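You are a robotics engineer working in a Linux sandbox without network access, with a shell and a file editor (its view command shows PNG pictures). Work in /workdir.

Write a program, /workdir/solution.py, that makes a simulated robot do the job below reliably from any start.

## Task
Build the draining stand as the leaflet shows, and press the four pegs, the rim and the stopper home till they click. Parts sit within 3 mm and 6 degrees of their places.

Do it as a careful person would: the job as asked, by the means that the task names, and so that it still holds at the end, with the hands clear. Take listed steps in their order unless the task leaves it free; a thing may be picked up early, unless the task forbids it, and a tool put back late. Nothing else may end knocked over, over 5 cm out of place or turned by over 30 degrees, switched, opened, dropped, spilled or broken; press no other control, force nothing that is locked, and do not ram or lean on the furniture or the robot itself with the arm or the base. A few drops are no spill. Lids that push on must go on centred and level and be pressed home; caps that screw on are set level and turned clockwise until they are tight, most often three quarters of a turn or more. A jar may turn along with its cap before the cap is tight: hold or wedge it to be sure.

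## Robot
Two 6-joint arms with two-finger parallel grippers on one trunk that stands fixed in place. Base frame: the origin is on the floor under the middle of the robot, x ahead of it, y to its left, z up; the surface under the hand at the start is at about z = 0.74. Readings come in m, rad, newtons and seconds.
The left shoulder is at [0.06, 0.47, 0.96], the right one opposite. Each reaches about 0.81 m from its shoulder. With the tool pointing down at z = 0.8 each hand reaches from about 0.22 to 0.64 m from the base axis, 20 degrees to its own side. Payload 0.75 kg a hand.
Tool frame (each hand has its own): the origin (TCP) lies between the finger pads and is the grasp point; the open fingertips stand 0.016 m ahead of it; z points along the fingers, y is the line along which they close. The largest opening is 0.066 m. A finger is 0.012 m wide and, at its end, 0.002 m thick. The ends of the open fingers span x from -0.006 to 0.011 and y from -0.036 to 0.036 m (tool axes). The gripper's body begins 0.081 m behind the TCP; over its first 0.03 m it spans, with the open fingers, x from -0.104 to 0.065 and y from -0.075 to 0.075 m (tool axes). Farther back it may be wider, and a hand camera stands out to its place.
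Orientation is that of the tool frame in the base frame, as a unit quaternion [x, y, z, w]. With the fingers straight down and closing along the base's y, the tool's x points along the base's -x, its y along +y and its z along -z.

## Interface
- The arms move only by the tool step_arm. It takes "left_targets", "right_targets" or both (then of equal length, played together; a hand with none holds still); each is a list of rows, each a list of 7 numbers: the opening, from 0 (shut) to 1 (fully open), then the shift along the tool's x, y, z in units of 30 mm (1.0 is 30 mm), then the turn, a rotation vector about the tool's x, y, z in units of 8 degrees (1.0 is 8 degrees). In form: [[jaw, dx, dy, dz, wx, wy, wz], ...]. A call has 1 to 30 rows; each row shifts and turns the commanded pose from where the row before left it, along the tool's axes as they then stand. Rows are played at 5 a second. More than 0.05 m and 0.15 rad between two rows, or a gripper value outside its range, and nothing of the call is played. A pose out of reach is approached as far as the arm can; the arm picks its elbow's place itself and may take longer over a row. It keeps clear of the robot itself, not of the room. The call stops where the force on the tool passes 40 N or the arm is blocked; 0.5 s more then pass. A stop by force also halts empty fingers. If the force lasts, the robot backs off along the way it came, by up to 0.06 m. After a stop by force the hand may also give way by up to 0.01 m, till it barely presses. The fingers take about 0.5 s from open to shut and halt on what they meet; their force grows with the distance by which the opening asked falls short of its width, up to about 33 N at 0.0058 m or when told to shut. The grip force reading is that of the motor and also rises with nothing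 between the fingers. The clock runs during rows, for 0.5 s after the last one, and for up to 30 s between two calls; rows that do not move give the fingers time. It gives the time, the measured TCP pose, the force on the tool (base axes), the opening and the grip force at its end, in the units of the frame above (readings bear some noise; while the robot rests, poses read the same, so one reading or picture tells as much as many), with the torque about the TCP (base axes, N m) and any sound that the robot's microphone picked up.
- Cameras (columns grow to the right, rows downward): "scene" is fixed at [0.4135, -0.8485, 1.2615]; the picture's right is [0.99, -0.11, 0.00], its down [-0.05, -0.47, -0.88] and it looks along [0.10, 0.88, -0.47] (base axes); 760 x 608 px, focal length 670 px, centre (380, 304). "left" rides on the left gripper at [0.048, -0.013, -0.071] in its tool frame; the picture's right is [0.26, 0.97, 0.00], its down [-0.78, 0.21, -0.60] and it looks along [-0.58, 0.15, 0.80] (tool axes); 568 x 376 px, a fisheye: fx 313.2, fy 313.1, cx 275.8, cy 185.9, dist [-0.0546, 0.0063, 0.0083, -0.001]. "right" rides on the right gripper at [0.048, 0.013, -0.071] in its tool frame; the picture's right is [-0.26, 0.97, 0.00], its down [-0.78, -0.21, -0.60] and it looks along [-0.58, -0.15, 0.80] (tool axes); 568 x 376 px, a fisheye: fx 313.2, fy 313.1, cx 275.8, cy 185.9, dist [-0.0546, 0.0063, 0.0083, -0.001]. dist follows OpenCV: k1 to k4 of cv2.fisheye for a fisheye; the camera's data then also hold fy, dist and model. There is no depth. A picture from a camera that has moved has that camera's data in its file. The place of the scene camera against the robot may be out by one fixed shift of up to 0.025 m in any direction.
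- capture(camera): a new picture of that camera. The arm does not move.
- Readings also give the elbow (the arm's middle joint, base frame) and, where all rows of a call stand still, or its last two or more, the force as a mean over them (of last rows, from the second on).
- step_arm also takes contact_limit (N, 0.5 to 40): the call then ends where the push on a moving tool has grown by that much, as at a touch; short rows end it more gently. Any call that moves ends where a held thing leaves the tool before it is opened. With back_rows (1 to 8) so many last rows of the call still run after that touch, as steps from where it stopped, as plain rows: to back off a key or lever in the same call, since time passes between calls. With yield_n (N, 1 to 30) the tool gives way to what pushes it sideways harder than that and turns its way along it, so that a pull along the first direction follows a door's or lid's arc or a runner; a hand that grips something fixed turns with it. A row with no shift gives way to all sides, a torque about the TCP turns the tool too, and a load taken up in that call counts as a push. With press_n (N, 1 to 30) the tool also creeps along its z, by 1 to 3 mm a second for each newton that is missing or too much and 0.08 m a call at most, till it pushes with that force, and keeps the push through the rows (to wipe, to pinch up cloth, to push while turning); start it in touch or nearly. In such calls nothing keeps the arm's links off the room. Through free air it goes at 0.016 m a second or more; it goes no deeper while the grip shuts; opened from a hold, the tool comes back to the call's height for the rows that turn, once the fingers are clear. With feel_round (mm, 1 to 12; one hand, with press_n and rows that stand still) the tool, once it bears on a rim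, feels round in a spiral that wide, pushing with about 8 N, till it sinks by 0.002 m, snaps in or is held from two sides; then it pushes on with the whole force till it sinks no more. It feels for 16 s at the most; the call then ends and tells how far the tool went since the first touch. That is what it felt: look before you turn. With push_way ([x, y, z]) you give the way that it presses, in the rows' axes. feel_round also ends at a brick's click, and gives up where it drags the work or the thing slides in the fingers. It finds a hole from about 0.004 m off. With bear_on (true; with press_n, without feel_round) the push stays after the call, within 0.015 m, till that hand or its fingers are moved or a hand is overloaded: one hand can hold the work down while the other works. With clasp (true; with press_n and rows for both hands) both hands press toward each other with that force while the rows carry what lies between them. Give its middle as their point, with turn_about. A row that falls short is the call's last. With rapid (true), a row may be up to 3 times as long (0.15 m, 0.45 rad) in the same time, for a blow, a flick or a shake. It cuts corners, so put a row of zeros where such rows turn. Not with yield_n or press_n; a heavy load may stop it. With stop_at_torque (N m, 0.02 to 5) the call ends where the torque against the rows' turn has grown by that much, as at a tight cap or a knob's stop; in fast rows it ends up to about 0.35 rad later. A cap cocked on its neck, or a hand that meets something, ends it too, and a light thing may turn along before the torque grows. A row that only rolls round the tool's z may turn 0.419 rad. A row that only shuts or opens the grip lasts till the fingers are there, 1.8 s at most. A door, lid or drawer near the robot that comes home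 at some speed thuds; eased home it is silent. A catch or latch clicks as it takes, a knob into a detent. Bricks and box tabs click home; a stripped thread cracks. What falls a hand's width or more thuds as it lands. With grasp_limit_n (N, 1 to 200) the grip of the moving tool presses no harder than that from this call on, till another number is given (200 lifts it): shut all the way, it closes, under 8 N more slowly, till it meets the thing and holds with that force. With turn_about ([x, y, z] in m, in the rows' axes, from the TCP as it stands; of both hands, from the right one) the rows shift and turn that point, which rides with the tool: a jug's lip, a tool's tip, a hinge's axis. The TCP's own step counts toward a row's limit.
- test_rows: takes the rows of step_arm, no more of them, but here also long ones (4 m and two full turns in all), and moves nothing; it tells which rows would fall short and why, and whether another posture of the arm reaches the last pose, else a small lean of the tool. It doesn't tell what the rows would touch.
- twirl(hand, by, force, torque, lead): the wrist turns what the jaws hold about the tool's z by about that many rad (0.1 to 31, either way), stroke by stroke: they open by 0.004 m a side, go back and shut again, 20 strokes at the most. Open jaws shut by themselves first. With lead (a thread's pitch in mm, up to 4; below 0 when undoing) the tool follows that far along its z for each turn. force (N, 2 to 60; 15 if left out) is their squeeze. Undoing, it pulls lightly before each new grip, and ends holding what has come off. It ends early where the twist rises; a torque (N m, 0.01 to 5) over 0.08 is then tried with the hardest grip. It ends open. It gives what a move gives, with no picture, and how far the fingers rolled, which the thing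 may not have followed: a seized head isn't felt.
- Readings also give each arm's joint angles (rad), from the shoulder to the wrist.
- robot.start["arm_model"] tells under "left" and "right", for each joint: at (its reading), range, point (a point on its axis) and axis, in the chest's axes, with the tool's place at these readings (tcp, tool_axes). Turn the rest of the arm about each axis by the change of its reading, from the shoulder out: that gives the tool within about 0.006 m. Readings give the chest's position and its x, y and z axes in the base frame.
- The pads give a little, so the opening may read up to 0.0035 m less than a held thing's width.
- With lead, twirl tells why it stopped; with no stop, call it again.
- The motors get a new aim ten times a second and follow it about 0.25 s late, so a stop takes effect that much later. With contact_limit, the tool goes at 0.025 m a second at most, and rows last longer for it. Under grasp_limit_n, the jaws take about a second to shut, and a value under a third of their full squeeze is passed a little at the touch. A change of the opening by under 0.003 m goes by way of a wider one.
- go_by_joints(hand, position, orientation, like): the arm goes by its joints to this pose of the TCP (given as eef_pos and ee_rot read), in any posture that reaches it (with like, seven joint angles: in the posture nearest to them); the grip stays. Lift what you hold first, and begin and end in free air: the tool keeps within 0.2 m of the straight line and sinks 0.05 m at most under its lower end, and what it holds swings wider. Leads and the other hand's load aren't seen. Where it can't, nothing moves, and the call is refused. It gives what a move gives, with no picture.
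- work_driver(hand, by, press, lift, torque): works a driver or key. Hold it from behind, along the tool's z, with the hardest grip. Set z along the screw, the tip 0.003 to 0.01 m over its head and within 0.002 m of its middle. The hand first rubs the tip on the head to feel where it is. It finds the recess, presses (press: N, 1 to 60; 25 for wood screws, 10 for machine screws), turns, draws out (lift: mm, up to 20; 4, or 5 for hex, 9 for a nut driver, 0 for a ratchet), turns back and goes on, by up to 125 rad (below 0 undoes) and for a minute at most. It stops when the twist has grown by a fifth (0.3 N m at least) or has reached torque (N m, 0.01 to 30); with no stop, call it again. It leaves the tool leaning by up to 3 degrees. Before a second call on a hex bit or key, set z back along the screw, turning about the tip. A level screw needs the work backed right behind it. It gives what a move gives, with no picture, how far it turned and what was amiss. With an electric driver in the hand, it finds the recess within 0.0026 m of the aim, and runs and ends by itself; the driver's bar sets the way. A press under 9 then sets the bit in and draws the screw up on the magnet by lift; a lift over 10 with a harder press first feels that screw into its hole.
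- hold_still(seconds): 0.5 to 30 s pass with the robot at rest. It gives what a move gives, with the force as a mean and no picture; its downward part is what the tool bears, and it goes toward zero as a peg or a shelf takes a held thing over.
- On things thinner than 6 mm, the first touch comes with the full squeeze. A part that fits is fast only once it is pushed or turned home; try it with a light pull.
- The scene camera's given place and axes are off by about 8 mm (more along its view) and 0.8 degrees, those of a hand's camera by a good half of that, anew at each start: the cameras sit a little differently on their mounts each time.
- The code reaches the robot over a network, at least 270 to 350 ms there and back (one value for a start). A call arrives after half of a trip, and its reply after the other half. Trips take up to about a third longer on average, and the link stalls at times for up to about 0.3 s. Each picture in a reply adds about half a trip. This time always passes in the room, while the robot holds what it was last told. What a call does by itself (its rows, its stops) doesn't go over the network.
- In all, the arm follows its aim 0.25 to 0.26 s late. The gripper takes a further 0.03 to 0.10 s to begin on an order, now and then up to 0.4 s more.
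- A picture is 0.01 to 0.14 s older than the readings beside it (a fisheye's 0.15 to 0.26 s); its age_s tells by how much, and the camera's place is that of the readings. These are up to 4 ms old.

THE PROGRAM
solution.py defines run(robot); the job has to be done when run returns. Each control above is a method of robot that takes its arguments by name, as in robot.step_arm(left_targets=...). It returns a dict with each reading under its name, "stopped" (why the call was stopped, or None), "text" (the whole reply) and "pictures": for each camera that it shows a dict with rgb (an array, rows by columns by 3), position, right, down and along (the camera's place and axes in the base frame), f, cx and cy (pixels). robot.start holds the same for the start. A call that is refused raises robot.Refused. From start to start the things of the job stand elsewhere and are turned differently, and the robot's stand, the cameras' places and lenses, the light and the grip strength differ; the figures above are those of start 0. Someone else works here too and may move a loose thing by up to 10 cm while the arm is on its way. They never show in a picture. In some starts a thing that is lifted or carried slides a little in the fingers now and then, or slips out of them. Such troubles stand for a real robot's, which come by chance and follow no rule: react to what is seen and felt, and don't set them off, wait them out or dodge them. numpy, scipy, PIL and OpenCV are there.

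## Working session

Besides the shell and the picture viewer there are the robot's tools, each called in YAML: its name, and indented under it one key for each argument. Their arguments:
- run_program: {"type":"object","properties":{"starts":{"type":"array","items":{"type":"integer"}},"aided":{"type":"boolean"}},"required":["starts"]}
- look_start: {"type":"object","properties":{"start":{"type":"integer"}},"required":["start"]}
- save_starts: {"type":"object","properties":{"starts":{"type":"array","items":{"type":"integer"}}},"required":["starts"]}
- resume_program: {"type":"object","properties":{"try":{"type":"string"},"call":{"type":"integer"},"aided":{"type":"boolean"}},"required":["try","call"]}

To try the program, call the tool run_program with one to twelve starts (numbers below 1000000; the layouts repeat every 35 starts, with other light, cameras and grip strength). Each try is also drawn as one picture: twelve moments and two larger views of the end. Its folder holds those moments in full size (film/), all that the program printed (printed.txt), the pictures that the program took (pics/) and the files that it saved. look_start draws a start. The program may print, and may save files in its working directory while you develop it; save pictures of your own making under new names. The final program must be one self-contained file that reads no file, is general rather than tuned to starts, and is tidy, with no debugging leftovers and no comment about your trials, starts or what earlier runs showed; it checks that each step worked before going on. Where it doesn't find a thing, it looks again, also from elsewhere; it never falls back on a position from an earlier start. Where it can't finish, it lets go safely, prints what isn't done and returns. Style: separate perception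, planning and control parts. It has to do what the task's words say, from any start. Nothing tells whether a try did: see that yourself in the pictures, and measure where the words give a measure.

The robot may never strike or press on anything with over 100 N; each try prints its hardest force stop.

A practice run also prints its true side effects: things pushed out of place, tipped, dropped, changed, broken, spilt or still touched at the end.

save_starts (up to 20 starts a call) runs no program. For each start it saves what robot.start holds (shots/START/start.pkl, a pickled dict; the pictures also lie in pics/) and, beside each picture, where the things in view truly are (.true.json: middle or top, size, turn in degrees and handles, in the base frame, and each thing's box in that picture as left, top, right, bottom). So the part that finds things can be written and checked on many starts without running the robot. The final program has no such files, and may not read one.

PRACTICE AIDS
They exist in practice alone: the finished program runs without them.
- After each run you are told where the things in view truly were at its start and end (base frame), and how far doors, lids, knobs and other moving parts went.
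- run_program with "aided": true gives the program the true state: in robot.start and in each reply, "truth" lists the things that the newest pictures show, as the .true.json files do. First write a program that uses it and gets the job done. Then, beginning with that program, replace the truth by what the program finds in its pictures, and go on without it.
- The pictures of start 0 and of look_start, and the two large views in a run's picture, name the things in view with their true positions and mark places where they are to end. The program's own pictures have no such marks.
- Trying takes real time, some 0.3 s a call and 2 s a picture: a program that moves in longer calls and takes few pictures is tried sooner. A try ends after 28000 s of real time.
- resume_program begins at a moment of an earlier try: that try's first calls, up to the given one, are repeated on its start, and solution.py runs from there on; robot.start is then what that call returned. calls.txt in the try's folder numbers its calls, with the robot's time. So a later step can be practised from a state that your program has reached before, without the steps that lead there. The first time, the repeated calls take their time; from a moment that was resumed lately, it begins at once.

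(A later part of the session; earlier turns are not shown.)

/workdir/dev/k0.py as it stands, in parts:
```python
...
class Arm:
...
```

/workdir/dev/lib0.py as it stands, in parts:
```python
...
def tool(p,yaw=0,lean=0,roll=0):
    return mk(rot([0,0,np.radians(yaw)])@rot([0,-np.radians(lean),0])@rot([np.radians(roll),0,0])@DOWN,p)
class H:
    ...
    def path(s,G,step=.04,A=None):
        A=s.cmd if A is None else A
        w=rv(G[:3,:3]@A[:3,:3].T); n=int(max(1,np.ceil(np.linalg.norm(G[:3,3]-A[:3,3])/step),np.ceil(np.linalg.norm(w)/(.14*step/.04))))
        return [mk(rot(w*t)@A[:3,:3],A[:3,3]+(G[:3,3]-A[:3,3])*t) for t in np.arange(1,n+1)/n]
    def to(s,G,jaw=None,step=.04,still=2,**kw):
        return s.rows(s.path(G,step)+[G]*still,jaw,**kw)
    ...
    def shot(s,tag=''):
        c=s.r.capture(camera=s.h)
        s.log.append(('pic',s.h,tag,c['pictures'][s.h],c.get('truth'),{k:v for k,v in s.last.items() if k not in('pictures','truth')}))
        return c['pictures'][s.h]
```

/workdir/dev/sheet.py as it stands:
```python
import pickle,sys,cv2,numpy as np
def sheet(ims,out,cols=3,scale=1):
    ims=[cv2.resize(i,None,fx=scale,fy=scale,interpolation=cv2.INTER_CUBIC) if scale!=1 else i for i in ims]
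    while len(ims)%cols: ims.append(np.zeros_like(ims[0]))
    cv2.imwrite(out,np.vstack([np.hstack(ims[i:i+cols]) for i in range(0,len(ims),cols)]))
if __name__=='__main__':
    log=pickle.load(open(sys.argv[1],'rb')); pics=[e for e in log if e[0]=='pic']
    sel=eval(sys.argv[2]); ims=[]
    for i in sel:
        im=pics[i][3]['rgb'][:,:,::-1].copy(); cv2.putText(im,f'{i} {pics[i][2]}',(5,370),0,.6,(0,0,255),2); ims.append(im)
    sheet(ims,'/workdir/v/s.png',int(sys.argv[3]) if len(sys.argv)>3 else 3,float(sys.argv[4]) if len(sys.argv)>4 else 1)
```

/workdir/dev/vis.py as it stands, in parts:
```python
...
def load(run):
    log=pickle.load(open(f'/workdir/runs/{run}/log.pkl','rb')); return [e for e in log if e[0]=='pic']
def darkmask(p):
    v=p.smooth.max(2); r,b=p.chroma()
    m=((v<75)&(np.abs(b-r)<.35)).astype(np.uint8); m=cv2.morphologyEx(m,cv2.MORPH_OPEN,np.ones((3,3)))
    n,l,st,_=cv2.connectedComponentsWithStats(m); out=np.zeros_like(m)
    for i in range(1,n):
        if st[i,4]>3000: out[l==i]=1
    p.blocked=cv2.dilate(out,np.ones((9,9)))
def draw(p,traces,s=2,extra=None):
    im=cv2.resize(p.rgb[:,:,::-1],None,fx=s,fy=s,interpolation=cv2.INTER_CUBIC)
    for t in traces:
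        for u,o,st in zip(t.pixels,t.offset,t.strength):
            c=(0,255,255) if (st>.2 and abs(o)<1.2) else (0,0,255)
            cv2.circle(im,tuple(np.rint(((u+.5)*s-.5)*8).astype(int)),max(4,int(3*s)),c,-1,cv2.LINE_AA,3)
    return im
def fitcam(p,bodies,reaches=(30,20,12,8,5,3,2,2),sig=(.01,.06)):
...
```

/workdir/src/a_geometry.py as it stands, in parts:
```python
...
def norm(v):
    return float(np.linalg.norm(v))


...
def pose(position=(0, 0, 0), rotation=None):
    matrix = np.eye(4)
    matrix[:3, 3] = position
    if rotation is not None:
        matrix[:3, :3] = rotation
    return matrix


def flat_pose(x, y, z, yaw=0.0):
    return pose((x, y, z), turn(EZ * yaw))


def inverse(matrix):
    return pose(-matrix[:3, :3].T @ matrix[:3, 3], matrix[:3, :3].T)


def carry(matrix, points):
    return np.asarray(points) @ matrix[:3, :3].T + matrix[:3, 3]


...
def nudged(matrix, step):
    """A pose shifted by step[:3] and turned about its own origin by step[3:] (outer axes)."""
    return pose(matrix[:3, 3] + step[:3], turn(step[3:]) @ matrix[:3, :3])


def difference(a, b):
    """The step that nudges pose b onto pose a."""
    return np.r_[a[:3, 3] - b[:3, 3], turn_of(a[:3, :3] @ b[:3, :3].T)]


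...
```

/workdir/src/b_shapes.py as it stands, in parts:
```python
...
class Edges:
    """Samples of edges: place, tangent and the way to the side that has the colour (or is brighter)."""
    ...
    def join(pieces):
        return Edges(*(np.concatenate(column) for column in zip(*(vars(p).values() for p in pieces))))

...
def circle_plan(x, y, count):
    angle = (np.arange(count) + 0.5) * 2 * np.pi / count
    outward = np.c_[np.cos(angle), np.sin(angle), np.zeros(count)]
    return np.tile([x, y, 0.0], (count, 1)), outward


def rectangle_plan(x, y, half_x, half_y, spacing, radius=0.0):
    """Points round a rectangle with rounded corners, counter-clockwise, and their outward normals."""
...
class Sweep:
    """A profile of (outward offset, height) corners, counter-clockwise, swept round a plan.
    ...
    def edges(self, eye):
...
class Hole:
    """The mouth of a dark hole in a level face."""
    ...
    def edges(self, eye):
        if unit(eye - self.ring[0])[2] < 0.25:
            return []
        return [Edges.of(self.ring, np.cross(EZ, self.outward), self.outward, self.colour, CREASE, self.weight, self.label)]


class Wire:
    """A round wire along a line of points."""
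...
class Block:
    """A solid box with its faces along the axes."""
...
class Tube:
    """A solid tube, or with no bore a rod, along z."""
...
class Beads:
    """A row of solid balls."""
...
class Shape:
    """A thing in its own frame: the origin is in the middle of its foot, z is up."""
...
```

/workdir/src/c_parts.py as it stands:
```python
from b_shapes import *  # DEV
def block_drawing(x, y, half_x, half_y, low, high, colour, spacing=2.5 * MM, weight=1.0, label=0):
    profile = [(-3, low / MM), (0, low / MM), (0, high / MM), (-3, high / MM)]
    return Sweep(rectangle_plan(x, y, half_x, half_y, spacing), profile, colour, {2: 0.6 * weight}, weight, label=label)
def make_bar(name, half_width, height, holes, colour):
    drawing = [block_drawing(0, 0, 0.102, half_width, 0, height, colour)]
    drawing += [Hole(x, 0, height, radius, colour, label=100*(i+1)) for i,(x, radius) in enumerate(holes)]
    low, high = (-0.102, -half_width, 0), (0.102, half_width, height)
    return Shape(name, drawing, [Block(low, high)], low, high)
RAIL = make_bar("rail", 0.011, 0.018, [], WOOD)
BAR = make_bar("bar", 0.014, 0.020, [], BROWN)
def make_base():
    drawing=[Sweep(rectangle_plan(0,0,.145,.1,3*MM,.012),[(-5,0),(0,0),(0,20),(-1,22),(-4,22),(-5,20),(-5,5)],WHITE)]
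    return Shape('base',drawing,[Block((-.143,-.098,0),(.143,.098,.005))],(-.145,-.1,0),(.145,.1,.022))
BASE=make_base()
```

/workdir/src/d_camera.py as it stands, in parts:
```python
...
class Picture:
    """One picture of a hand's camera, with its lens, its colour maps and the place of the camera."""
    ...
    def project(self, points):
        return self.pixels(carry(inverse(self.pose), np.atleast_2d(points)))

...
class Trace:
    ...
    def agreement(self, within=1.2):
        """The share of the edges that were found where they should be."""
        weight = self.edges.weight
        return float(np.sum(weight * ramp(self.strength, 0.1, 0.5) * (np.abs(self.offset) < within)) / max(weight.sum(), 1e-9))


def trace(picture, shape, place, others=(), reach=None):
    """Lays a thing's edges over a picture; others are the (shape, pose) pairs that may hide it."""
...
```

```bash
cd /workdir/dev; cat >> vis.py <<'E'
def ortho(p,z,x0,x1,y0,y1,res=.0004,grid=.01):
    # picture: up = +x, right = -y
    xs=np.arange(x1,x0,-res); ys=np.arange(y1,y0,-res)
    X,Y=np.meshgrid(xs,ys,indexing='ij'); u=p.project(np.c_[X.ravel(),Y.ravel(),np.full(X.size,z)]).reshape(X.shape+(2,)).astype(np.float32)
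    im=cv2.remap(p.rgb[:,:,::-1].copy(),u,None,cv2.INTER_CUBIC)
    if grid:
        for x in np.arange(np.ceil(x0/grid),x1/grid)*grid:
            for y in np.arange(np.ceil(y0/grid),y1/grid)*grid:
                cv2.circle(im,(int(round((y1-y)/res)),int(round((x1-x)/res))),1,(0,0,255),-1)
        for x in np.arange(np.ceil(x0/.05),x1/.05)*.05: cv2.putText(im,f'{x*1000:.0f}',(2,int((x1-x)/res)+4),0,.45,(255,0,255),1)
        for y in np.arange(np.ceil(y0/.05),y1/.05)*.05: cv2.putText(im,f'{y*1000:.0f}',(int((y1-y)/res)-12,14),0,.45,(255,0,255),1)
    return im
E
cat > g3.py <<'E'
from vis import *
pics=load('005_start8')
h=17
drawing=[Sweep(rectangle_plan(0,0,.145,.1,3*MM,.012),[(-5,0),(0,0),(0,h-1.5),(-1,h),(-4,h)],WHITE,weight=.3)]
Bs=Shape('base',drawing,[Block((-.143,-.098,0),(.143,.098,h/1000-.001))],(-.145,-.1,0),(.145,.1,.022))
B=[(Bs,flat_pose(.525,.015,.752,-np.pi/2)),(RAIL,flat_pose(.365,.28,.752,-np.pi/2)),(RAIL,flat_pose(.42,.28,.752,-np.pi/2)),(BAR,flat_pose(.37,.015,.752,-np.pi/2))]
P={}
for i in (0,3,6,14,18,17):
    p=Picture(pics[i][3]); darkmask(p)
    if i==17: p.pose=nudged(p.pose,difference(P[18].pose,P[18].told))
    tr=fitcam(p,B,sig=(.004,.02) if i!=17 else (.001,.003)); P[i]=p; d=difference(p.pose,p.told); print(i,d[:3]*1000,d[3:]/DEG)
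a=ortho(P[0],.77,.3,.64,.12,.46,.00045); b=ortho(P[6],.777,.3,.64,.10,.44,.00045); c=ortho(P[18],.774,.32,.66,-.17,.17,.00045); d=ortho(P[17],.752,.27,.68,-.48,-.07,.00045*41/34)
s=min(i.shape[0] for i in (a,b,c,d)); sheet([i[:s,:s] for i in (a,b,c,d)],'/workdir/v/s.png',2)
E
python3 g3.py
```

```text
0 [-5.98 -1.88  5.67] [-0.71 -0.6   0.3 ]
3 [-0.33  2.14  3.06] [-0.64 -0.53  0.33]
6 [-6.22 -5.06  3.96] [-0.91 -0.74  0.34]
14 [-4.1  -1.5   4.57] [-0.56 -0.4   0.25]
18 [ 5.14 -4.03 -0.54] [-1.63  1.33  2.59]
17 [ 4.15 -4.19 -0.91] [-1.7   1.52  2.75]
```

View /workdir/v/s.png

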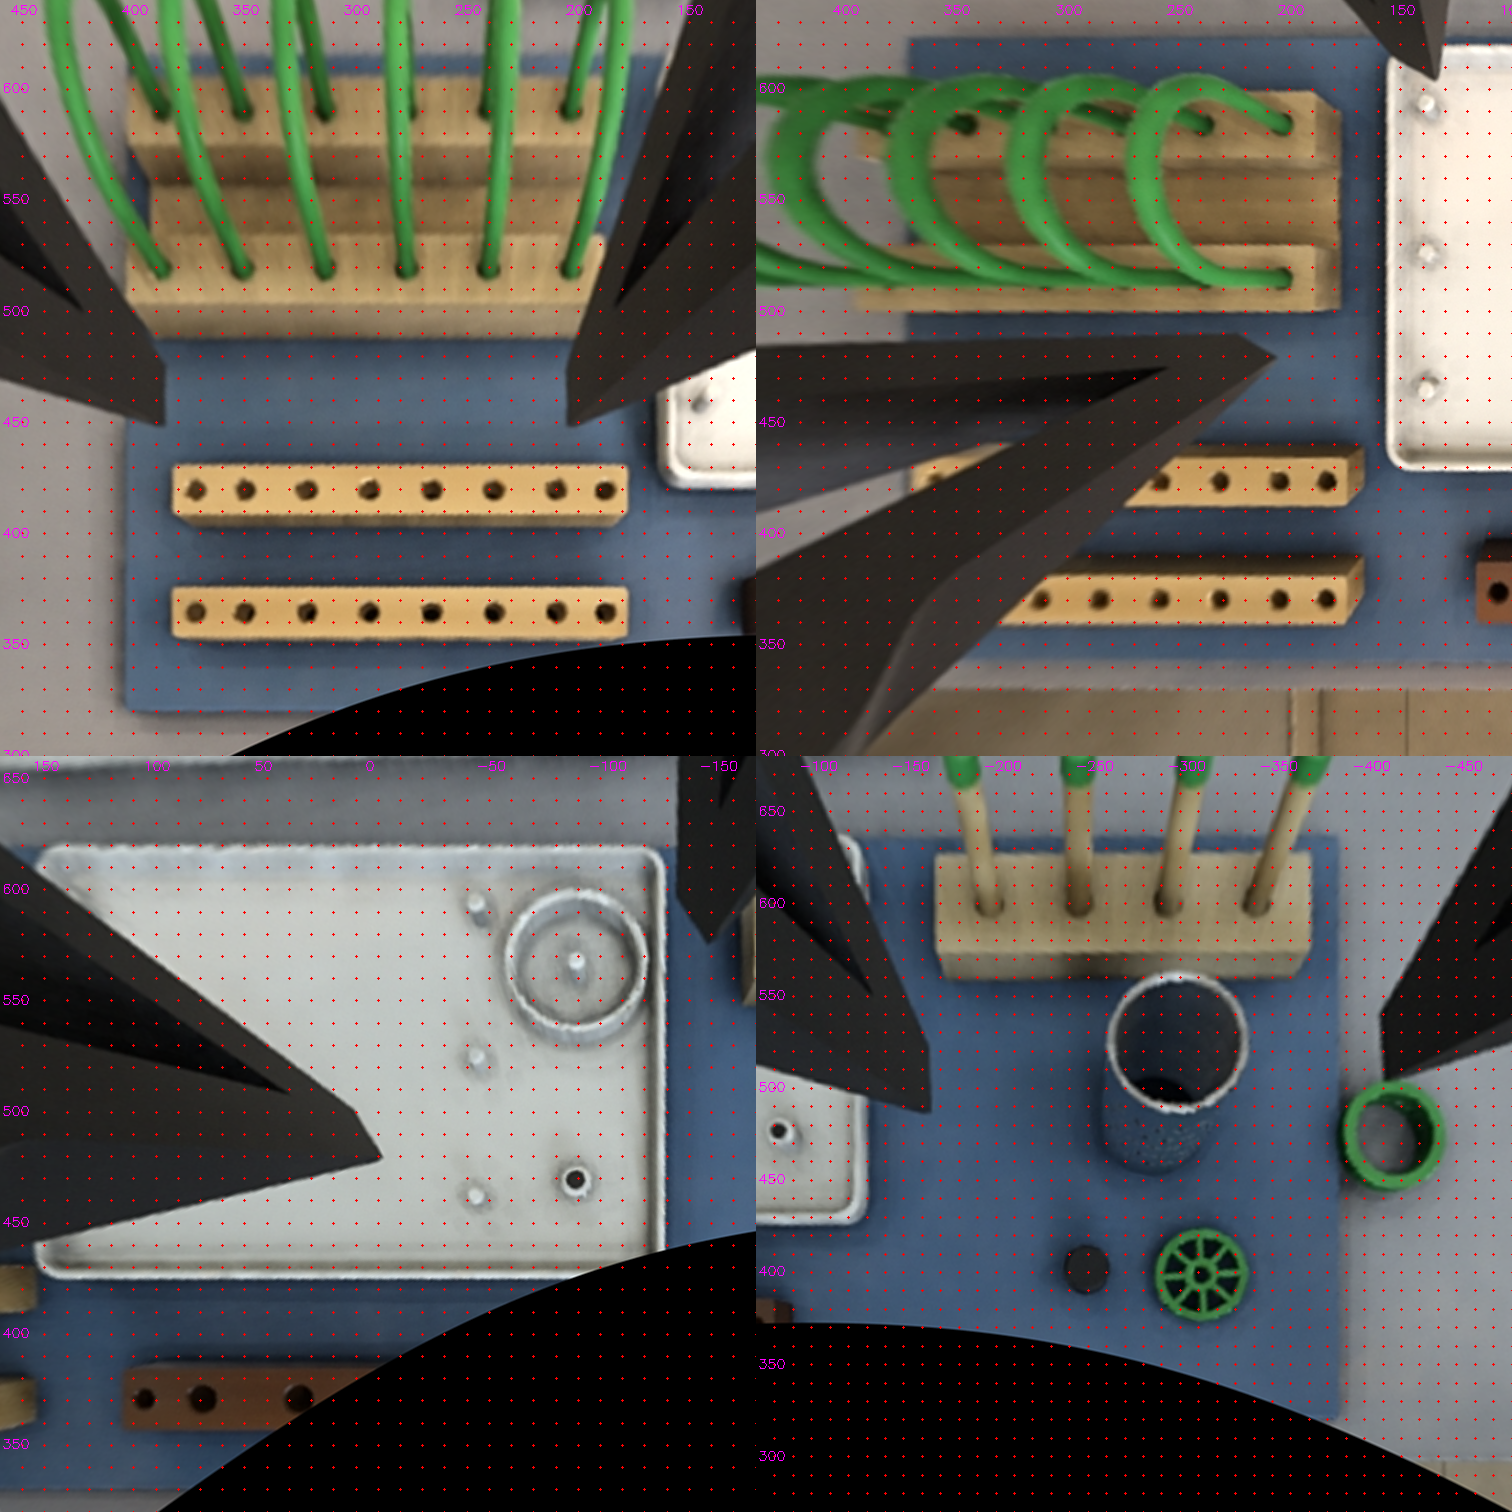

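```bash
cd /workdir; cat > solution.py <<'E'
import sys; sys.path.insert(0,'/workdir/dev')
from lib0 import *
from k0 import Arm
def run(robot):
    log=[]; L=H(robot,'left',log); R=H(robot,'right',log)
    rng=np.random.default_rng(1)
    A={h:Arm(robot.start['arm_model'][h]) for h in('left','right')}
    def ok(h,G):
        w=G[:3,3]-.2*G[:3,2]; sh=np.array([.06,.47 if h=='left' else -.47,.96]); d=np.linalg.norm(w-sh)
        return .3<d<.59
    def view(h,G,tag='',jaw=None):
        h.to(G,jaw,still=4); h.shot(tag)
    R.to(tool([.3,-.5,1.0]))
    for h,o,sg in((L,R,1),(R,L,-1)):
        n=0
        while n<36:
            y=sg*rng.uniform(-.06,.4) if n%2 else sg*rng.uniform(-.08,.12)
            G=tool([rng.uniform(.34,.58),y,rng.uniform(.885,1.0)],rng.uniform(-80,80)-sg*20,rng.uniform(-12,35),rng.uniform(-15,15))
            if not ok(h.h,G): continue
            if G[2,3]<.92 and abs(y)>.1 and G[0,3]>.45: continue
            if not all(ok(h.h,P) for P in h.path(G)): continue
            view(h,G,f'r{n}'); n+=1
        if sg==1:
            for p,yaw,lean in(([.46,.09,.82],-70,10),([.5,.08,.81],-40,20),([.48,.05,.80],-90,25),([.45,.06,.80],-90,35),([.40,.06,.80],-60,40),([.38,.08,.80],0,30),([.38,.2,.80],0,40),([.38,.2,.80],60,20)):
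                view(h,tool(p,yaw,lean),'low')
        else:
            h.to(tool([.45,-.08,.95],30))
            for p,yaw,lean in(([.46,-.08,.82],20,10),([.5,-.08,.81],40,20),([.53,-.08,.80],0,30),([.48,-.04,.80],90,25),([.45,-.04,.80],70,35),([.40,-.08,.80],30,40),([.38,-.1,.80],0,30)):
                view(h,tool(p,yaw,lean),'low')
        h.to(tool([.4,sg*.2,1.0]))
        h.to(tool([.5,sg*.47,1.15],0,100))
        for jaw in(1,.8,.6,.4,.2,0): view(h,h.cmd,'jaw',jaw)
        h.to(tool([.35,sg*.47,1.0]),1)
    # the hands look at each other
    R.to(tool([.42,-.10,1.05],90,75))
    for yaw in(0,-45,-90,-135):
        L.to(tool([.42,.13,.98],yaw)); R.shot('other')
    L.to(tool([.35,.47,1.0]))
    R.to(tool([.35,-.47,1.0]))
    pickle.dump(log,open('log.pkl','wb'))
E
```

```text
(no output)
```

run_program:
  starts: [8,15]

```text
start 8: the program ran to its end; ended at 421 s after 217 calls; force stops 0; side effects: none; picture: runs/006_start8/film.png
truly, at the start (base frame, m): draining base middle [0.525, 0.015, 0.763], turned -90.0 degrees; plate rail middle [0.365, 0.28, 0.761], turned -90.0 degrees; plate rail middle [0.42, 0.28, 0.761], turned -90.0 degrees; peg bar middle [0.37, 0.015, 0.762], turned -90.0 degrees; plate hoop middle [0.55, 0.385, 0.802], turned -90.0 degrees; plate hoop middle [0.55, 0.349, 0.802], turned -90.0 degrees; plate hoop middle [0.55, 0.313, 0.802], turned -90.0 degrees; plate hoop middle [0.55, 0.277, 0.802], turned -90.0 degrees; plate hoop middle [0.55, 0.241, 0.802], turned -90.0 degrees; plate hoop middle [0.55, 0.205, 0.802], turned -90.0 degrees; drain grid middle [0.398, -0.308, 0.756], turned 3.0 degrees; cutlery sleeve middle [0.481, -0.283, 0.794], turned 14.0 degrees; glass peg middle [0.585, -0.197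, 0.806], turned -90.0 degrees; glass peg middle [0.585, -0.242, 0.806], turned -90.0 degrees; glass peg middle [0.585, -0.287, 0.806], turned -90.0 degrees; glass peg middle [0.585, -0.332, 0.806], turned -90.0 degrees
truly, at the end (base frame, m): draining base middle [0.506, 0.022, 0.763], turned -88.0 degrees; plate rail middle [0.365, 0.28, 0.761], turned -90.0 degrees; plate rail middle [0.42, 0.28, 0.761], turned -90.0 degrees; peg bar middle [0.358, 0.012, 0.762], turned -85.0 degrees; plate hoop middle [0.55, 0.385, 0.802], turned -90.0 degrees; plate hoop middle [0.55, 0.349, 0.802], turned -90.0 degrees; plate hoop middle [0.55, 0.313, 0.802], turned -90.0 degrees; plate hoop middle [0.55, 0.277, 0.802], turned -90.0 degrees; plate hoop middle [0.55, 0.241, 0.802], turned -90.0 degrees; plate hoop middle [0.55, 0.205, 0.802], turned -90.0 degrees; drain grid middle [0.398, -0.308, 0.756], turned 4.0 degrees; cutlery sleeve middle [0.481, -0.283, 0.794], turned 14.0 degrees; glass peg middle [0.585, -0.197, 0.806], turned -90.0 degrees; glass peg middle [0.585, -0.242, 0.806], turned -90.0 degrees; glass peg middle [0.585, -0.287, 0.806], turned -90.0 degrees; glass peg middle [0.585, -0.332, 0.806], turned -90.0 degrees

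start 15: the program ran to its end; ended at 398 s after 217 calls; force stops 0; side effects: none; picture: runs/006_start15/film.png
truly, at the start (base frame, m): draining base middle [0.575, 0.115, 0.763], turned -90.0 degrees; plate rail middle [0.415, 0.38, 0.761], turned -90.0 degrees; plate rail middle [0.47, 0.38, 0.761], turned -90.0 degrees; peg bar middle [0.42, 0.115, 0.762], turned -90.0 degrees; plate hoop middle [0.6, 0.485, 0.802], turned -90.0 degrees; plate hoop middle [0.6, 0.449, 0.802], turned -90.0 degrees; plate hoop middle [0.6, 0.413, 0.802], turned -90.0 degrees; plate hoop middle [0.6, 0.377, 0.802], turned -90.0 degrees; plate hoop middle [0.6, 0.341, 0.802], turned -90.0 degrees; plate hoop middle [0.6, 0.305, 0.802], turned -90.0 degrees; drain grid middle [0.395, -0.105, 0.756], turned 59.0 degrees; cutlery sleeve middle [0.54, -0.161, 0.794], turned -11.0 degrees; glass peg middle [0.635, -0.097, 0.806], turned -90.0 degrees; glass peg middle [0.635, -0.142, 0.806], turned -90.0 degrees; glass peg middle [0.635, -0.187, 0.806], turned -90.0 degrees; glass peg middle [0.635, -0.232, 0.806], turned -90.0 degrees
truly, at the end (base frame, m): draining base middle [0.575, 0.115, 0.763], turned -90.0 degrees; plate rail middle [0.47, 0.38, 0.761], turned -90.0 degrees; peg bar middle [0.417, 0.116, 0.762], turned -91.0 degrees; plate hoop middle [0.6, 0.449, 0.802], turned -90.0 degrees; plate hoop middle [0.6, 0.413, 0.802], turned -90.0 degrees; plate hoop middle [0.6, 0.377, 0.802], turned -90.0 degrees; plate hoop middle [0.6, 0.341, 0.802], turned -90.0 degrees; plate hoop middle [0.6, 0.305, 0.802], turned -90.0 degrees; drain grid middle [0.395, -0.105, 0.756], turned 59.0 degrees; cutlery sleeve middle [0.54, -0.161, 0.794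], turned -11.0 degrees; glass peg middle [0.635, -0.097, 0.806], turned -90.0 degrees; glass peg middle [0.635, -0.142, 0.806], turned -90.0 degrees; glass peg middle [0.635, -0.187, 0.806], turned -90.0 degrees; glass peg middle [0.635, -0.232, 0.806], turned -90.0 degrees; sleeve rim middle [0.451, -0.279, 0.76], turned 72.0 degrees; outlet stopper middle [0.594, -0.308, 0.752], turned 0.0 degrees
```

```bash
cd /workdir; ls runs
```

```text
002_start1
004_start0
005_start8
006_start15
006_start8
```

```bash
cd /workdir; python3 - <<'E'
import pickle,json,glob
log=pickle.load(open('runs/006_start15/log.pkl','rb')); pics=[e for e in log if e[0]=='pic']
print([(i,e[2]) for i,e in enumerate(pics) if e[2][0]!='r'])
seen={}
for f in glob.glob('shots/*/pics/*.true.json'):
    for t in json.load(open(f))['things']: seen.setdefault(t['name'],[]).append(t)
for k,v in seen.items(): print(k,len(v),v[0]['size'])
E
python3 dev/sheet.py runs/006_start15/log.pkl "[44,46,49,99,100,101,102,93,98]" 3
```

```text
[(36, 'low'), (37, 'low'), (38, 'low'), (39, 'low'), (40, 'low'), (41, 'low'), (42, 'low'), (43, 'low'), (44, 'jaw'), (45, 'jaw'), (46, 'jaw'), (47, 'jaw'), (48, 'jaw'), (49, 'jaw'), (86, 'low'), (87, 'low'), (88, 'low'), (89, 'low'), (90, 'low'), (91, 'low'), (92, 'low'), (93, 'jaw'), (94, 'jaw'), (95, 'jaw'), (96, 'jaw'), (97, 'jaw'), (98, 'jaw'), (99, 'other'), (100, 'other'), (101, 'other'), (102, 'other')]
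draining base 105 [0.29, 0.2, 0.022]
plate rail 210 [0.204, 0.022, 0.018]
peg bar 105 [0.204, 0.028, 0.02]
plate hoop 630 [0.008, 0.08, 0.092]
drain grid 105 [0.049, 0.049, 0.008]
cutlery sleeve 105 [0.057, 0.057, 0.085]
glass peg 420 [0.014, 0.014, 0.1]
```

View /workdir/v/s.png

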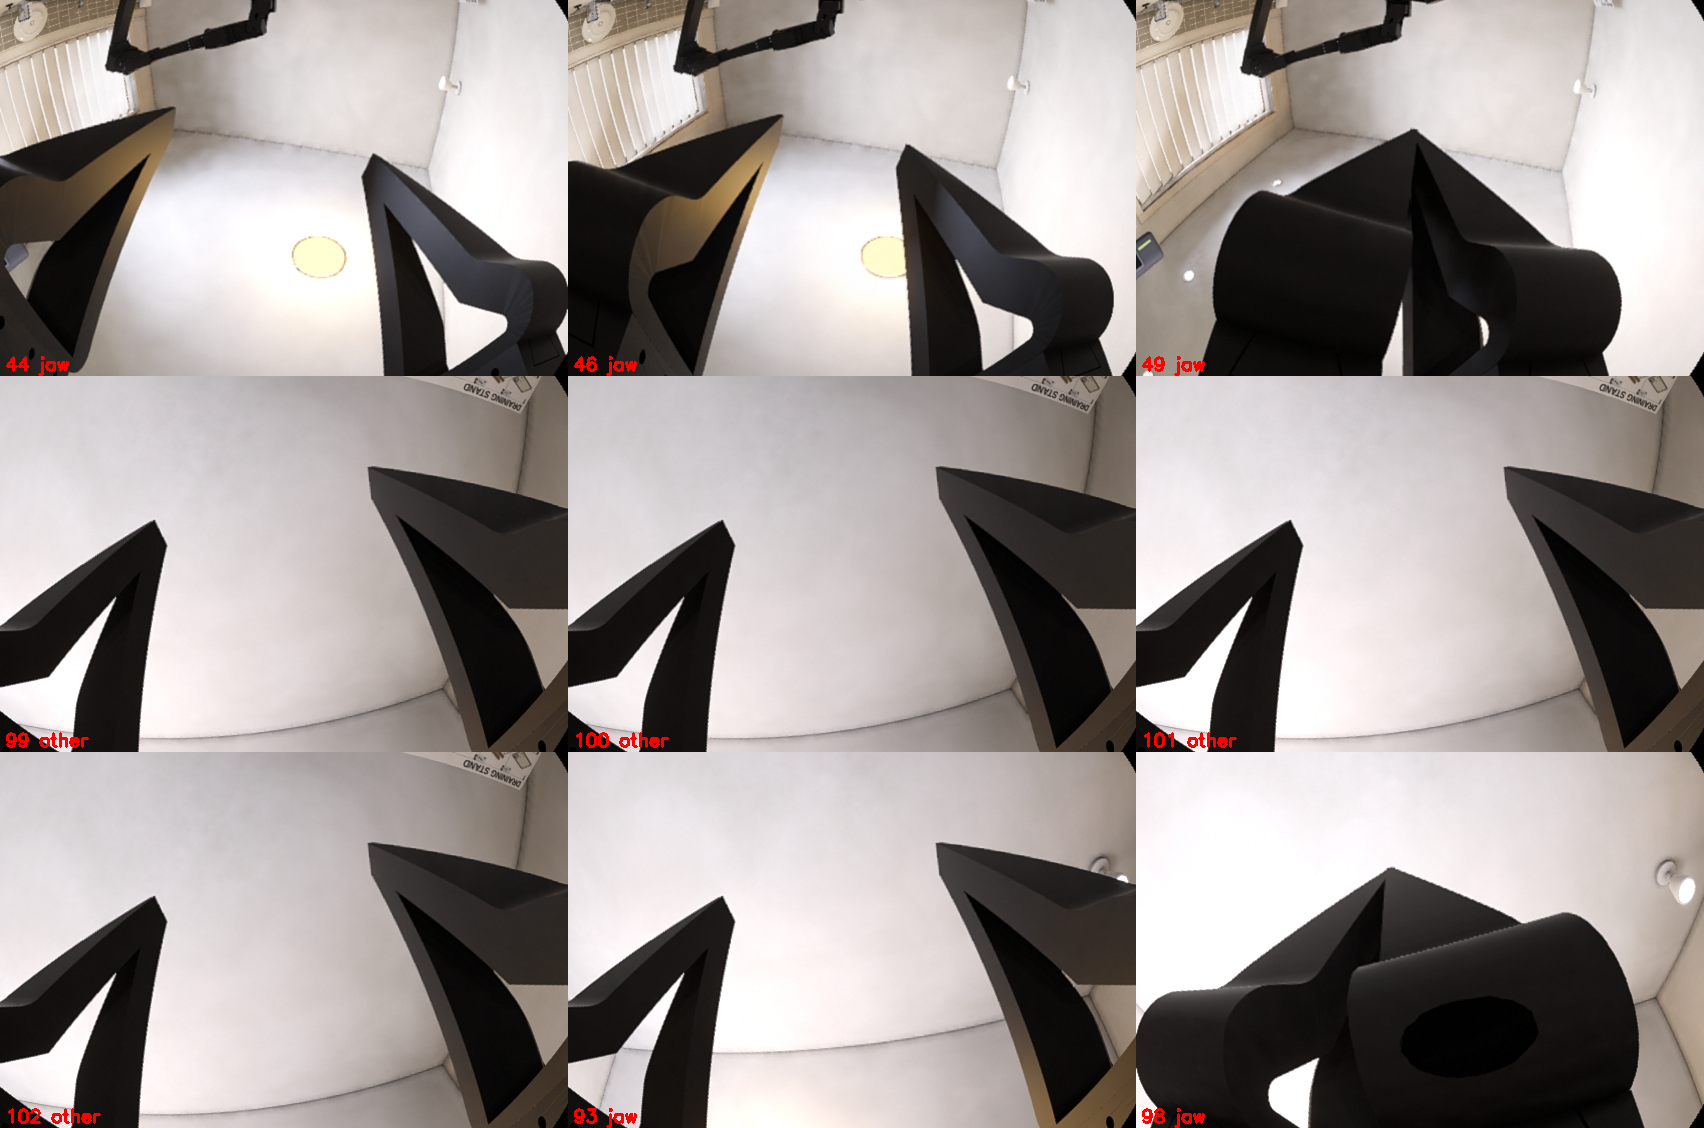

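```bash
cd /workdir/dev; cat > geo.py <<'E'
from vis import *
# adjustable geometry, in mm
G=dict(
 mat=dict(x0=320,x1=635,y0=-385,y1=412),
 hh=dict(x=550,y=295,hx=50,hy=105,wall=30,h=22,floor=4),
 ph=dict(x=585,y=-264.5,hx=22,hy=99.5,h=22),
 base=dict(hx=145,hy=100,rad=12,wall=17,floor=6,t=4,sx0=-124,sx1=60,y1=68,y2=-2,y3=-63,sr=4,sh=20,cx=106,cy=43,cr=32.5,cb=29.5,ch=22,ox=106,oy=-55,orad=7,ob=4.5,oh=20),
 hoop=dict(half=36,r=4,top=92),
 peg=dict(r=6,cr=7,c0=86,c1=97),
 rail=dict(hr=5,er=4.7,e=92,p=28,hx=102,hy=11,h=18),
 bar=dict(hr=6.8,er=4.7,e=92,p=44,hx=102,hy=14,h=20),
)
def blk(x,y,hx,hy,z0,z1,col,sp=2.5,w=1,label=0,n=None):
    return Sweep(rectangle_plan(x*MM,y*MM,hx*MM,hy*MM,sp*MM),[(-3,z0),(0,z0),(0,z1),(-3,z1)],col,{2:.6*w},w,label=label)
def B_(x,y,hx,hy,z0,z1): return Block(np.array([x-hx,y-hy,z0])*MM,np.array([x+hx,y+hy,z1])*MM)
def rnd(x,y,prof,col,cre=None,n=32,w=1,outline=True,label=0): return Sweep(circle_plan(x*MM,y*MM,n),prof,col,cre,w,outline,label)
def T_(x,y,b,r,z0,z1): return Tube(*(np.array([x,y,b,r,z0,z1])*MM))
def build(G):
    S={}
    m=G['mat']; a=((m['x0']+m['x1'])/2,(m['y0']+m['y1'])/2,(m['x1']-m['x0'])/2,(m['y1']-m['y0'])/2,-12,0)
    S['mat']=Shape('mat',[blk(*a,BLUE,6.3)],[B_(*a)],B_(*a).low,B_(*a).high)
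    h=G['hh']; w=h['wall']/2
    ws=[(h['x']+s*(h['hx']-w),h['y'],w,h['hy'],0,h['h']) for s in(1,-1)]; a=(h['x'],h['y'],h['hx'],h['hy'],0,h['h'])
    S['hh']=Shape('hh',[blk(*k,WOOD,3.3) for k in ws],[B_(*k) for k in ws]+[B_(h['x'],h['y'],h['hx'],h['hy'],0,h['floor'])],B_(*a).low,B_(*a).high)
    h=G['ph']; a=(h['x'],h['y'],h['hx'],h['hy'],0,h['h'])
    S['ph']=Shape('ph',[blk(*a,WOOD,3.3)],[B_(*a)],B_(*a).low,B_(*a).high)
    b=G['base']; H=b['wall']; t=b['t']
    dr=[Sweep(rectangle_plan(0,0,b['hx']*MM,b['hy']*MM,3.1*MM,b['rad']*MM),[(-5,0),(-b.get('under',0),0),(0,H-2),(-1,H),(-t,H)],WHITE,label=0)]
    so=[B_(0,0,b['hx']-3,b['hy']-3,0,b['floor'])]+[B_(s*(b['hx']-t/2),0,t/2,b['hy']-5,0,H-.5) for s in(1,-1)]+[B_(0,s*(b['hy']-t/2),b['hx']-5,t/2,0,H-.5) for s in(1,-1)]
    k=1
    for x,y in [(b[i],b[j]) for i in('sx0','sx1') for j in('y1','y2','y3')]+[(b['cx'],b['cy'])]:
        r=b['sr']; sh=b['sh'] if k<7 else b.get('csh',20)
        dr.append(rnd(x,y,[(r,b['floor']),(r,sh-1),(r-1,sh),(0,sh)],WHITE,{1:.5},12,outline=False,label=100*k)); so.append(T_(x,y,0,r,0,sh)); k+=1
    dr.append(rnd(b['cx'],b['cy'],[(b['cr'],b['floor']),(b['cr'],b['ch']),(b['cb'],b['ch']),(b['cb'],b['floor'])],WHITE,{1:.5,2:.5},60,outline=False,label=800)); so.append(T_(b['cx'],b['cy'],b['cb'],b['cr'],0,b['ch']))
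    dr.append(Hole(b['ox']*MM,b['oy']*MM,b['oh']*MM,b['ob']*MM,WHITE,label=900)); so.append(T_(b['ox'],b['oy'],0,b['orad'],0,b['oh']-1))
    S['base']=Shape('base',dr,so,(-.145,-.1,0),(.145,.1,.022))
    h=G['hoop']; c=h['top']-h['r']-h['half']; ang=np.linspace(0,np.pi,40)[1:-1]; leg=np.linspace(1,c,20)
    line=np.vstack([np.c_[0*leg,-h['half']+0*leg,leg],np.c_[0*ang,-h['half']*np.cos(ang),c+h['half']*np.sin(ang)],np.c_[0*leg,h['half']+0*leg,leg[::-1]]])*MM
    S['hoop']=Shape('hoop',[Wire(line,h['r']*MM,GREEN)],[Beads(line,h['r']*MM)],(-.004,-.04,0),(.004,.04,.092))
    p=G['peg']
    S['peg']=Shape('peg',[rnd(0,0,[(p['r'],0),(p['r'],p['c0'])],WOOD),rnd(0,0,[(p['r'],p['c0']),(p['cr'],p['c0']),(p['cr'],p['c1']),(p.get('tr',4),100),(0,100)],GREEN,n=20,label=100)],[T_(0,0,0,p['r'],0,100),T_(0,0,0,p['cr'],p['c0'],p['c1'])],(-.007,-.007,0),(.007,.007,.1))
    for n,col,k in(('rail',WOOD,6),('bar',BROWN,4)):
        r=G[n]; a=(0,0,r['hx'],r['hy'],0,r['h'])
        hs=[((i-(k-1)/2)*r['p'],r['hr']) for i in range(k)]+[(-r['e'],r['er']),(r['e'],r['er'])]
        S[n]=Shape(n,[blk(*a,col,2.6)]+[Hole(x*MM,0,(r['h']-r.get('hd',0))*MM,q*MM,col,label=100) for x,q in hs],[B_(*a)],B_(*a).low,B_(*a).high)
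    return S
def world(S,dx=0,dy=0,bar=True):
    o=lambda x,y,z=752,yaw=-90: flat_pose((x+dx)*MM,(y+dy)*MM,z*MM,yaw*DEG)
    W=[(S[k],o(0,0,752,0)) for k in('mat','hh','ph')]+[(S['base'],o(525,15)),(S['rail'],o(365,280)),(S['rail'],o(420,280))]
    if bar: W.append((S['bar'],o(370,15)))
    W+=[(S['hoop'],o(550,205+36*i,756)) for i in range(6)]+[(S['peg'],o(585,-197-45*i,756)) for i in range(4)]
    return W
E
cat > g4.py <<'E'
from geo import *
S=build(G); out=[]
for run,dx,dy,idx in(('006_start15',50,100,list(range(0,40))+list(range(50,90))),('006_start8',0,0,list(range(0,39))),('005_start8',0,0,[i for i in range(31) if i not in(12,13)])):
    pics=load(run); W=world(S,dx,dy); last={}
    for i in idx:
        p=Picture(pics[i][3]); darkmask(p); h=pics[i][1]
        if h in last: p.pose=nudged(p.pose,np.median(last[h],axis=0))
        tr=fitcam(p,W,sig=(.006,.03)); d=difference(p.pose,p.told)
        n=sum(len(t.offset) for t in tr); ag=sum(t.agreement()*len(t.offset) for t in tr)/max(n,1)
        if ag>.5 and n>200: last.setdefault(h,[]).append(d); out.append((run,dx,dy,i,p.pose))
        if i%4==0: print(run,i,h,d[:3]*1000,d[3:]/DEG,n,round(ag,2))
pickle.dump(out,open('cams.pkl','wb')); print(len(out))
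E
time python3 g4.py
```

```text
006_start15 0 left [0.64 3.62 1.59] [-3.7   2.34  3.19] 614 0.54
006_start15 4 left [0.95 3.29 2.84] [-1.89  3.41  2.24] 1425 0.72
006_start15 8 left [-0.57 10.08  0.56] [-4.7   1.53  1.96] 1137 0.6
006_start15 12 left [-0.24  5.7   4.46] [-3.57  1.77  2.49] 1032 0.54
006_start15 16 left [-2.69  3.54  0.35] [-2.78  2.48  2.65] 1879 0.75
006_start15 20 left [0.95 3.39 3.81] [-2.32  3.    2.45] 1486 0.68
006_start15 24 left [-0.19  8.42 -1.43] [-4.54  2.24  2.29] 968 0.68
006_start15 28 left [2.06 0.58 7.04] [-2.2   2.73  2.15] 1753 0.75
006_start15 32 left [-0.34  9.67 -1.71] [-4.02  2.01  3.37] 905 0.7
006_start15 36 left [-0.67  6.22  0.96] [-3.72  2.01  3.78] 694 0.61
006_start15 52 right [ 1.18 -1.15 -3.35] [ 0.54 -1.94  3.7 ] 561 0.67
006_start15 56 right [ 3.84  7.34 -4.06] [ 0.59 -2.63  2.97] 1312 0.67
006_start15 60 right [ 4.07  7.84 -1.49] [ 0.83 -0.73  3.96] 779 0.61
006_start15 64 right [ 7.69  6.3  -3.37] [ 0.38 -0.69  3.8 ] 987 0.56
006_start15 68 right [ 1.98  6.47 -2.43] [ 0.22 -1.94  3.68] 1323 0.58
006_start15 72 right [ 0.11  8.07 -2.37] [ 1.24 -2.64  3.05] 1687 0.8
006_start15 76 right [-3.41 11.26 -4.59] [ 1.41 -3.05  2.62] 1489 0.73
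006_start15 80 right [1.19 1.83 1.07] [ 0.33 -0.79  4.12] 848 0.7
006_start15 84 right [ 1.29  9.84 -1.25] [ 0.69 -2.61  2.66] 1481 0.66
006_start15 88 right [4.63 1.7  2.37] [-1.41 -0.08  5.03] 392 0.55
006_start8 0 left [0.75 5.54 1.54] [-1.01 -0.23  0.57] 1140 0.57
006_start8 4 left [-9.64 -3.95  3.65] [-1.34  0.01 -0.15] 2211 0.76
006_start8 8 left [-1.66  3.74  2.79] [-0.79 -0.05  0.27] 953 0.68
006_start8 12 left [-7.42  2.74  2.4 ] [-1.1  -0.73  0.45] 927 0.69
006_start8 16 left [-9.56 -5.17  3.47] [-0.85 -0.28  0.05] 2089 0.74
006_start8 20 left [-8.67 -1.7   4.1 ] [-1.34 -0.15  0.15] 1807 0.71
006_start8 24 left [-0.2   4.1   3.03] [-1.   -0.28  0.45] 1406 0.55
006_start8 28 left [-6.77 -7.1   5.25] [-0.65 -0.57  0.56] 1798 0.74
006_start8 32 left [-6.19  1.05  2.9 ] [-0.99 -0.13 -0.19] 702 0.67
006_start8 36 left [-3.16  2.64  2.95] [-0.82 -0.33  0.46] 823 0.49
005_start8 0 left [-5.78 -1.66  5.77] [-0.73 -0.54  0.29] 1902 0.8
005_start8 4 left [-5.7   0.51  4.28] [-0.99 -0.54  0.09] 1243 0.7
005_start8 8 left [-6.84  1.06  4.37] [-0.91 -0.41  0.19] 622 0.59
005_start8 16 left [-5.09  0.1   4.86] [-0.82 -0.56  0.24] 1235 0.79
005_start8 20 right [ 4.97 -4.57 -1.89] [-2.3   0.99  2.72] 371 0.47
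005_start8 24 right [ 3.66 -2.64 -1.74] [-2.54  1.36  3.38] 294 0.3
005_start8 28 right [ 2.98 -2.35  0.61] [-0.74  2.16  3.22] 160 0.47
130
real	0m54.809s
user	0m53.323s
sys	0m0.386s
```

```bash
cd /workdir/dev; cat > ba.py <<'E'
from geo import *
import copy,os
from scipy.spatial import cKDTree
if os.path.exists('G.pkl'): G=pickle.load(open('G.pkl','rb'))
for k,d in dict(base=dict(under=0,csh=20),peg=dict(tr=4),rail=dict(hd=0),bar=dict(hd=0)).items():
    for a,v in d.items(): G[k].setdefault(a,v)
cams=pickle.load(open('cams.pkl','rb')); L={r:load(r) for r in set(c[0] for c in cams)}
P=[]
for run,dx,dy,i,T in cams:
    p=Picture(L[run][i][3]); darkmask(p); p.pose=T; p.colours=p.colours.astype(np.float16); P.append(p)
del L
fixed={('hh','floor'),('base','floor'),('base','t'),('base','orad'),('hh','x'),('hh','y'),('ph','x'),('ph','y')}
keys=[(k,a) for k in G for a in G[k] if (k,a) not in fixed]
for it,reach in enumerate(eval(sys.argv[1])):
    S=build(G); S2={}
    for k,a in keys:
        g=copy.deepcopy(G); g[k][a]+=.003; S2[k,a]=build(g)[k]
    n=len(keys)+7; H=np.zeros((n,n)); g=np.zeros(n); st=[]; back=[]
    for p,(run,dx,dy,i,_) in zip(P,cams):
        c16=p.colours; p.colours=c16.astype(np.float32)
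        W=world(S,dx,dy); tr=fitcam(p,W,(reach,2),sig=(.05,.1))
        Js=[];rs=[];ws=[]
        for j,(s,T) in enumerate(W):
            t=trace(p,s,T,[b for k,b in enumerate(W) if k!=j],reach)
            if len(t.offset)<3: continue
            J=np.zeros((len(t.offset),n+6)); J[:,n:]=-np.c_[t.slope,np.cross(t.points-p.pose[:3,3],t.slope)]
            eye=carry(inverse(T),p.pose[:3,3])
            for c,(k,a) in enumerate(keys):
                if k!=s.name: continue
                e=Edges.join([x for el in S2[k,a].drawing for x in el.edges(eye)]); d,ix=cKDTree(e.point).query(t.edges.point)
                J[:,c]=np.where(d<2e-5,np.sum(((e.point[ix]-t.edges.point)@T[:3,:3].T)*t.slope,1)/.003,0)
            J[np.arange(len(J)),len(keys)+t.edges.colour]=(t.edges.kind==OUTLINE)
            Js.append(J);rs.append(t.offset);ws.append(t.strength*t.edges.weight/(1+(t.offset/max(.5,reach/3))**2)**2); st.append((s.name,t.agreement(),len(t.offset)))
        p.colours=c16
        J=np.vstack(Js);r=np.concatenate(rs);w=np.concatenate(ws); A=J.T@(J*w[:,None]); b=J.T@(w*r); C=np.linalg.inv(A[n:,n:]+np.eye(6)*100)
        H+=A[:n,:n]-A[:n,n:]@C@A[n:,:n]; g+=b[:n]-A[:n,n:]@C@b[n:]; back.append((C,A[n:,:n],b[n:]))
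    anchor=np.array([3000 if (k in('rail','bar') and a in('hx','hy','h')) else .3 for k,a in keys]+[30]*7)
    ref={('rail','hx'):102,('rail','hy'):11,('rail','h'):18,('bar','hx'):102,('bar','hy'):14,('bar','h'):20}
    g0=np.array([anchor[c]*(ref[k]-G[k[0]][k[1]]) if k in ref else 0 for c,k in enumerate(keys)]+[0]*7)
    x=np.linalg.solve(H+np.diag(anchor),g+g0)
    for c,(k,a) in enumerate(keys): G[k][a]=round(G[k][a]+float(x[c]),3)
    for p,(C,A,b) in zip(P,back): p.pose=nudged(p.pose,C@(b-A@x))
    print(it,'bias',x[-7:],{k:round(sum(a*m for q,a,m in st if q==k)/sum(m for q,a,m in st if q==k),2) for k in S},flush=True)
for k in G: print(k,{a:round(v,2) for a,v in G[k].items()})
pickle.dump(G,open('G.pkl','wb')); pickle.dump([c[:4]+(p.pose,) for c,p in zip(cams,P)],open('cams.pkl','wb'))
E
time python3 ba.py "(6,6,4,4,3,2,2)"
```

```text
0 bias [-0.12 -0.29 -0.27  0.05  0.   -0.65  0.  ] {'mat': 0.33, 'hh': 0.64, 'ph': 0.24, 'base': 0.7, 'hoop': 0.72, 'peg': 0.68, 'rail': 0.88, 'bar': 0.74}
1 bias [-0.14 -0.29 -0.24  0.3   0.   -0.67  0.  ] {'mat': 0.36, 'hh': 0.71, 'ph': 0.52, 'base': 0.87, 'hoop': 0.83, 'peg': 0.69, 'rail': 0.92, 'bar': 0.76}
2 bias [-0.12 -0.2  -0.13  0.42  0.   -0.54  0.  ] {'mat': 0.34, 'hh': 0.71, 'ph': 0.55, 'base': 0.94, 'hoop': 0.84, 'peg': 0.69, 'rail': 0.94, 'bar': 0.76}
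3 bias [-0.12 -0.2  -0.13  0.44  0.   -0.54  0.  ] {'mat': 0.34, 'hh': 0.72, 'ph': 0.54, 'base': 0.94, 'hoop': 0.84, 'peg': 0.69, 'rail': 0.94, 'bar': 0.76}
4 bias [-0.11 -0.14 -0.07  0.42  0.   -0.43  0.  ] {'mat': 0.34, 'hh': 0.72, 'ph': 0.54, 'base': 0.94, 'hoop': 0.84, 'peg': 0.69, 'rail': 0.94, 'bar': 0.76}
5 bias [-0.08 -0.08 -0.03  0.36  0.   -0.3   0.  ] {'mat': 0.35, 'hh': 0.73, 'ph': 0.55, 'base': 0.94, 'hoop': 0.84, 'peg': 0.69, 'rail': 0.94, 'bar': 0.76}
6 bias [-0.08 -0.09 -0.03  0.37  0.   -0.3   0.  ] {'mat': 0.35, 'hh': 0.73, 'ph': 0.54, 'base': 0.94, 'hoop': 0.84, 'peg': 0.7, 'rail': 0.94, 'bar': 0.76}
mat {'x0': 320.16, 'x1': 638.49, 'y0': -383.26, 'y1': 413.63}
hh {'x': 550, 'y': 295, 'hx': 50.09, 'hy': 105.23, 'wall': 30.45, 'h': 23.28, 'floor': 4}
ph {'x': 585, 'y': -264.5, 'hx': 25.13, 'hy': 95.04, 'h': 21.2}
base {'hx': 144.93, 'hy': 99.62, 'rad': 12.58, 'wall': 17.0, 'floor': 6, 't': 4, 'sx0': -125.56, 'sx1': 58.25, 'y1': 71.58, 'y2': 1.59, 'y3': -62.28, 'sr': 3.52, 'sh': 19.87, 'cx': 104.03, 'cy': 44.62, 'cr': 32.71, 'cb': 28.41, 'ch': 19.55, 'ox': 103.81, 'oy': -54.97, 'orad': 7, 'ob': 3.84, 'oh': 19.45, 'under': 3.15, 'csh': 20.93}
hoop {'half': 34.89, 'r': 3.92, 'top': 89.8}
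peg {'r': 5.9, 'cr': 6.8, 'c0': 84.59, 'c1': 95.73, 'tr': 2.31}
rail {'hr': 4.36, 'er': 4.33, 'e': 92.12, 'p': 28.04, 'hx': 102.02, 'hy': 11.13, 'h': 17.99, 'hd': 1.02}
bar {'hr': 6.42, 'er': 4.48, 'e': 91.97, 'p': 43.95, 'hx': 102.0, 'hy': 14.02, 'h': 19.99, 'hd': 0.83}
real	2m18.669s
user	3m49.732s
sys	0m1.306s
```

```bash
cd /workdir/dev; cat > g5.py <<'E'
from geo import *
G=pickle.load(open('G.pkl','rb')); S=build(G); cams=pickle.load(open('cams.pkl','rb'))
ims=[]
for run,i in eval(sys.argv[1]):
    c=[c for c in cams if c[0]==run and c[3]==i][0]
    p=Picture(load(run)[i][3]); darkmask(p); p.pose=c[4]; W=world(S,c[1],c[2])
    ims.append(draw(p,[trace(p,s,T,[b for j,b in enumerate(W) if j!=i],2) for i,(s,T) in enumerate(W)],1.6))
sheet(ims,'/workdir/v/s.png',2)
E
python3 g5.py "[('005_start8',i) for i in (6,3,18,22)]+[('006_start15',72),('006_start15',87)]"
```

```text
Traceback (most recent call last):
  File "/workdir/dev/g5.py", line 5, in <module>
    c=[c for c in cams if c[0]==run and c[3]==i][0]
      ~~~~~~~~~~~~~~~~~~~~~~~~~~~~~~~~~~~~~~~~~~^^^
IndexError: list index out of range
```

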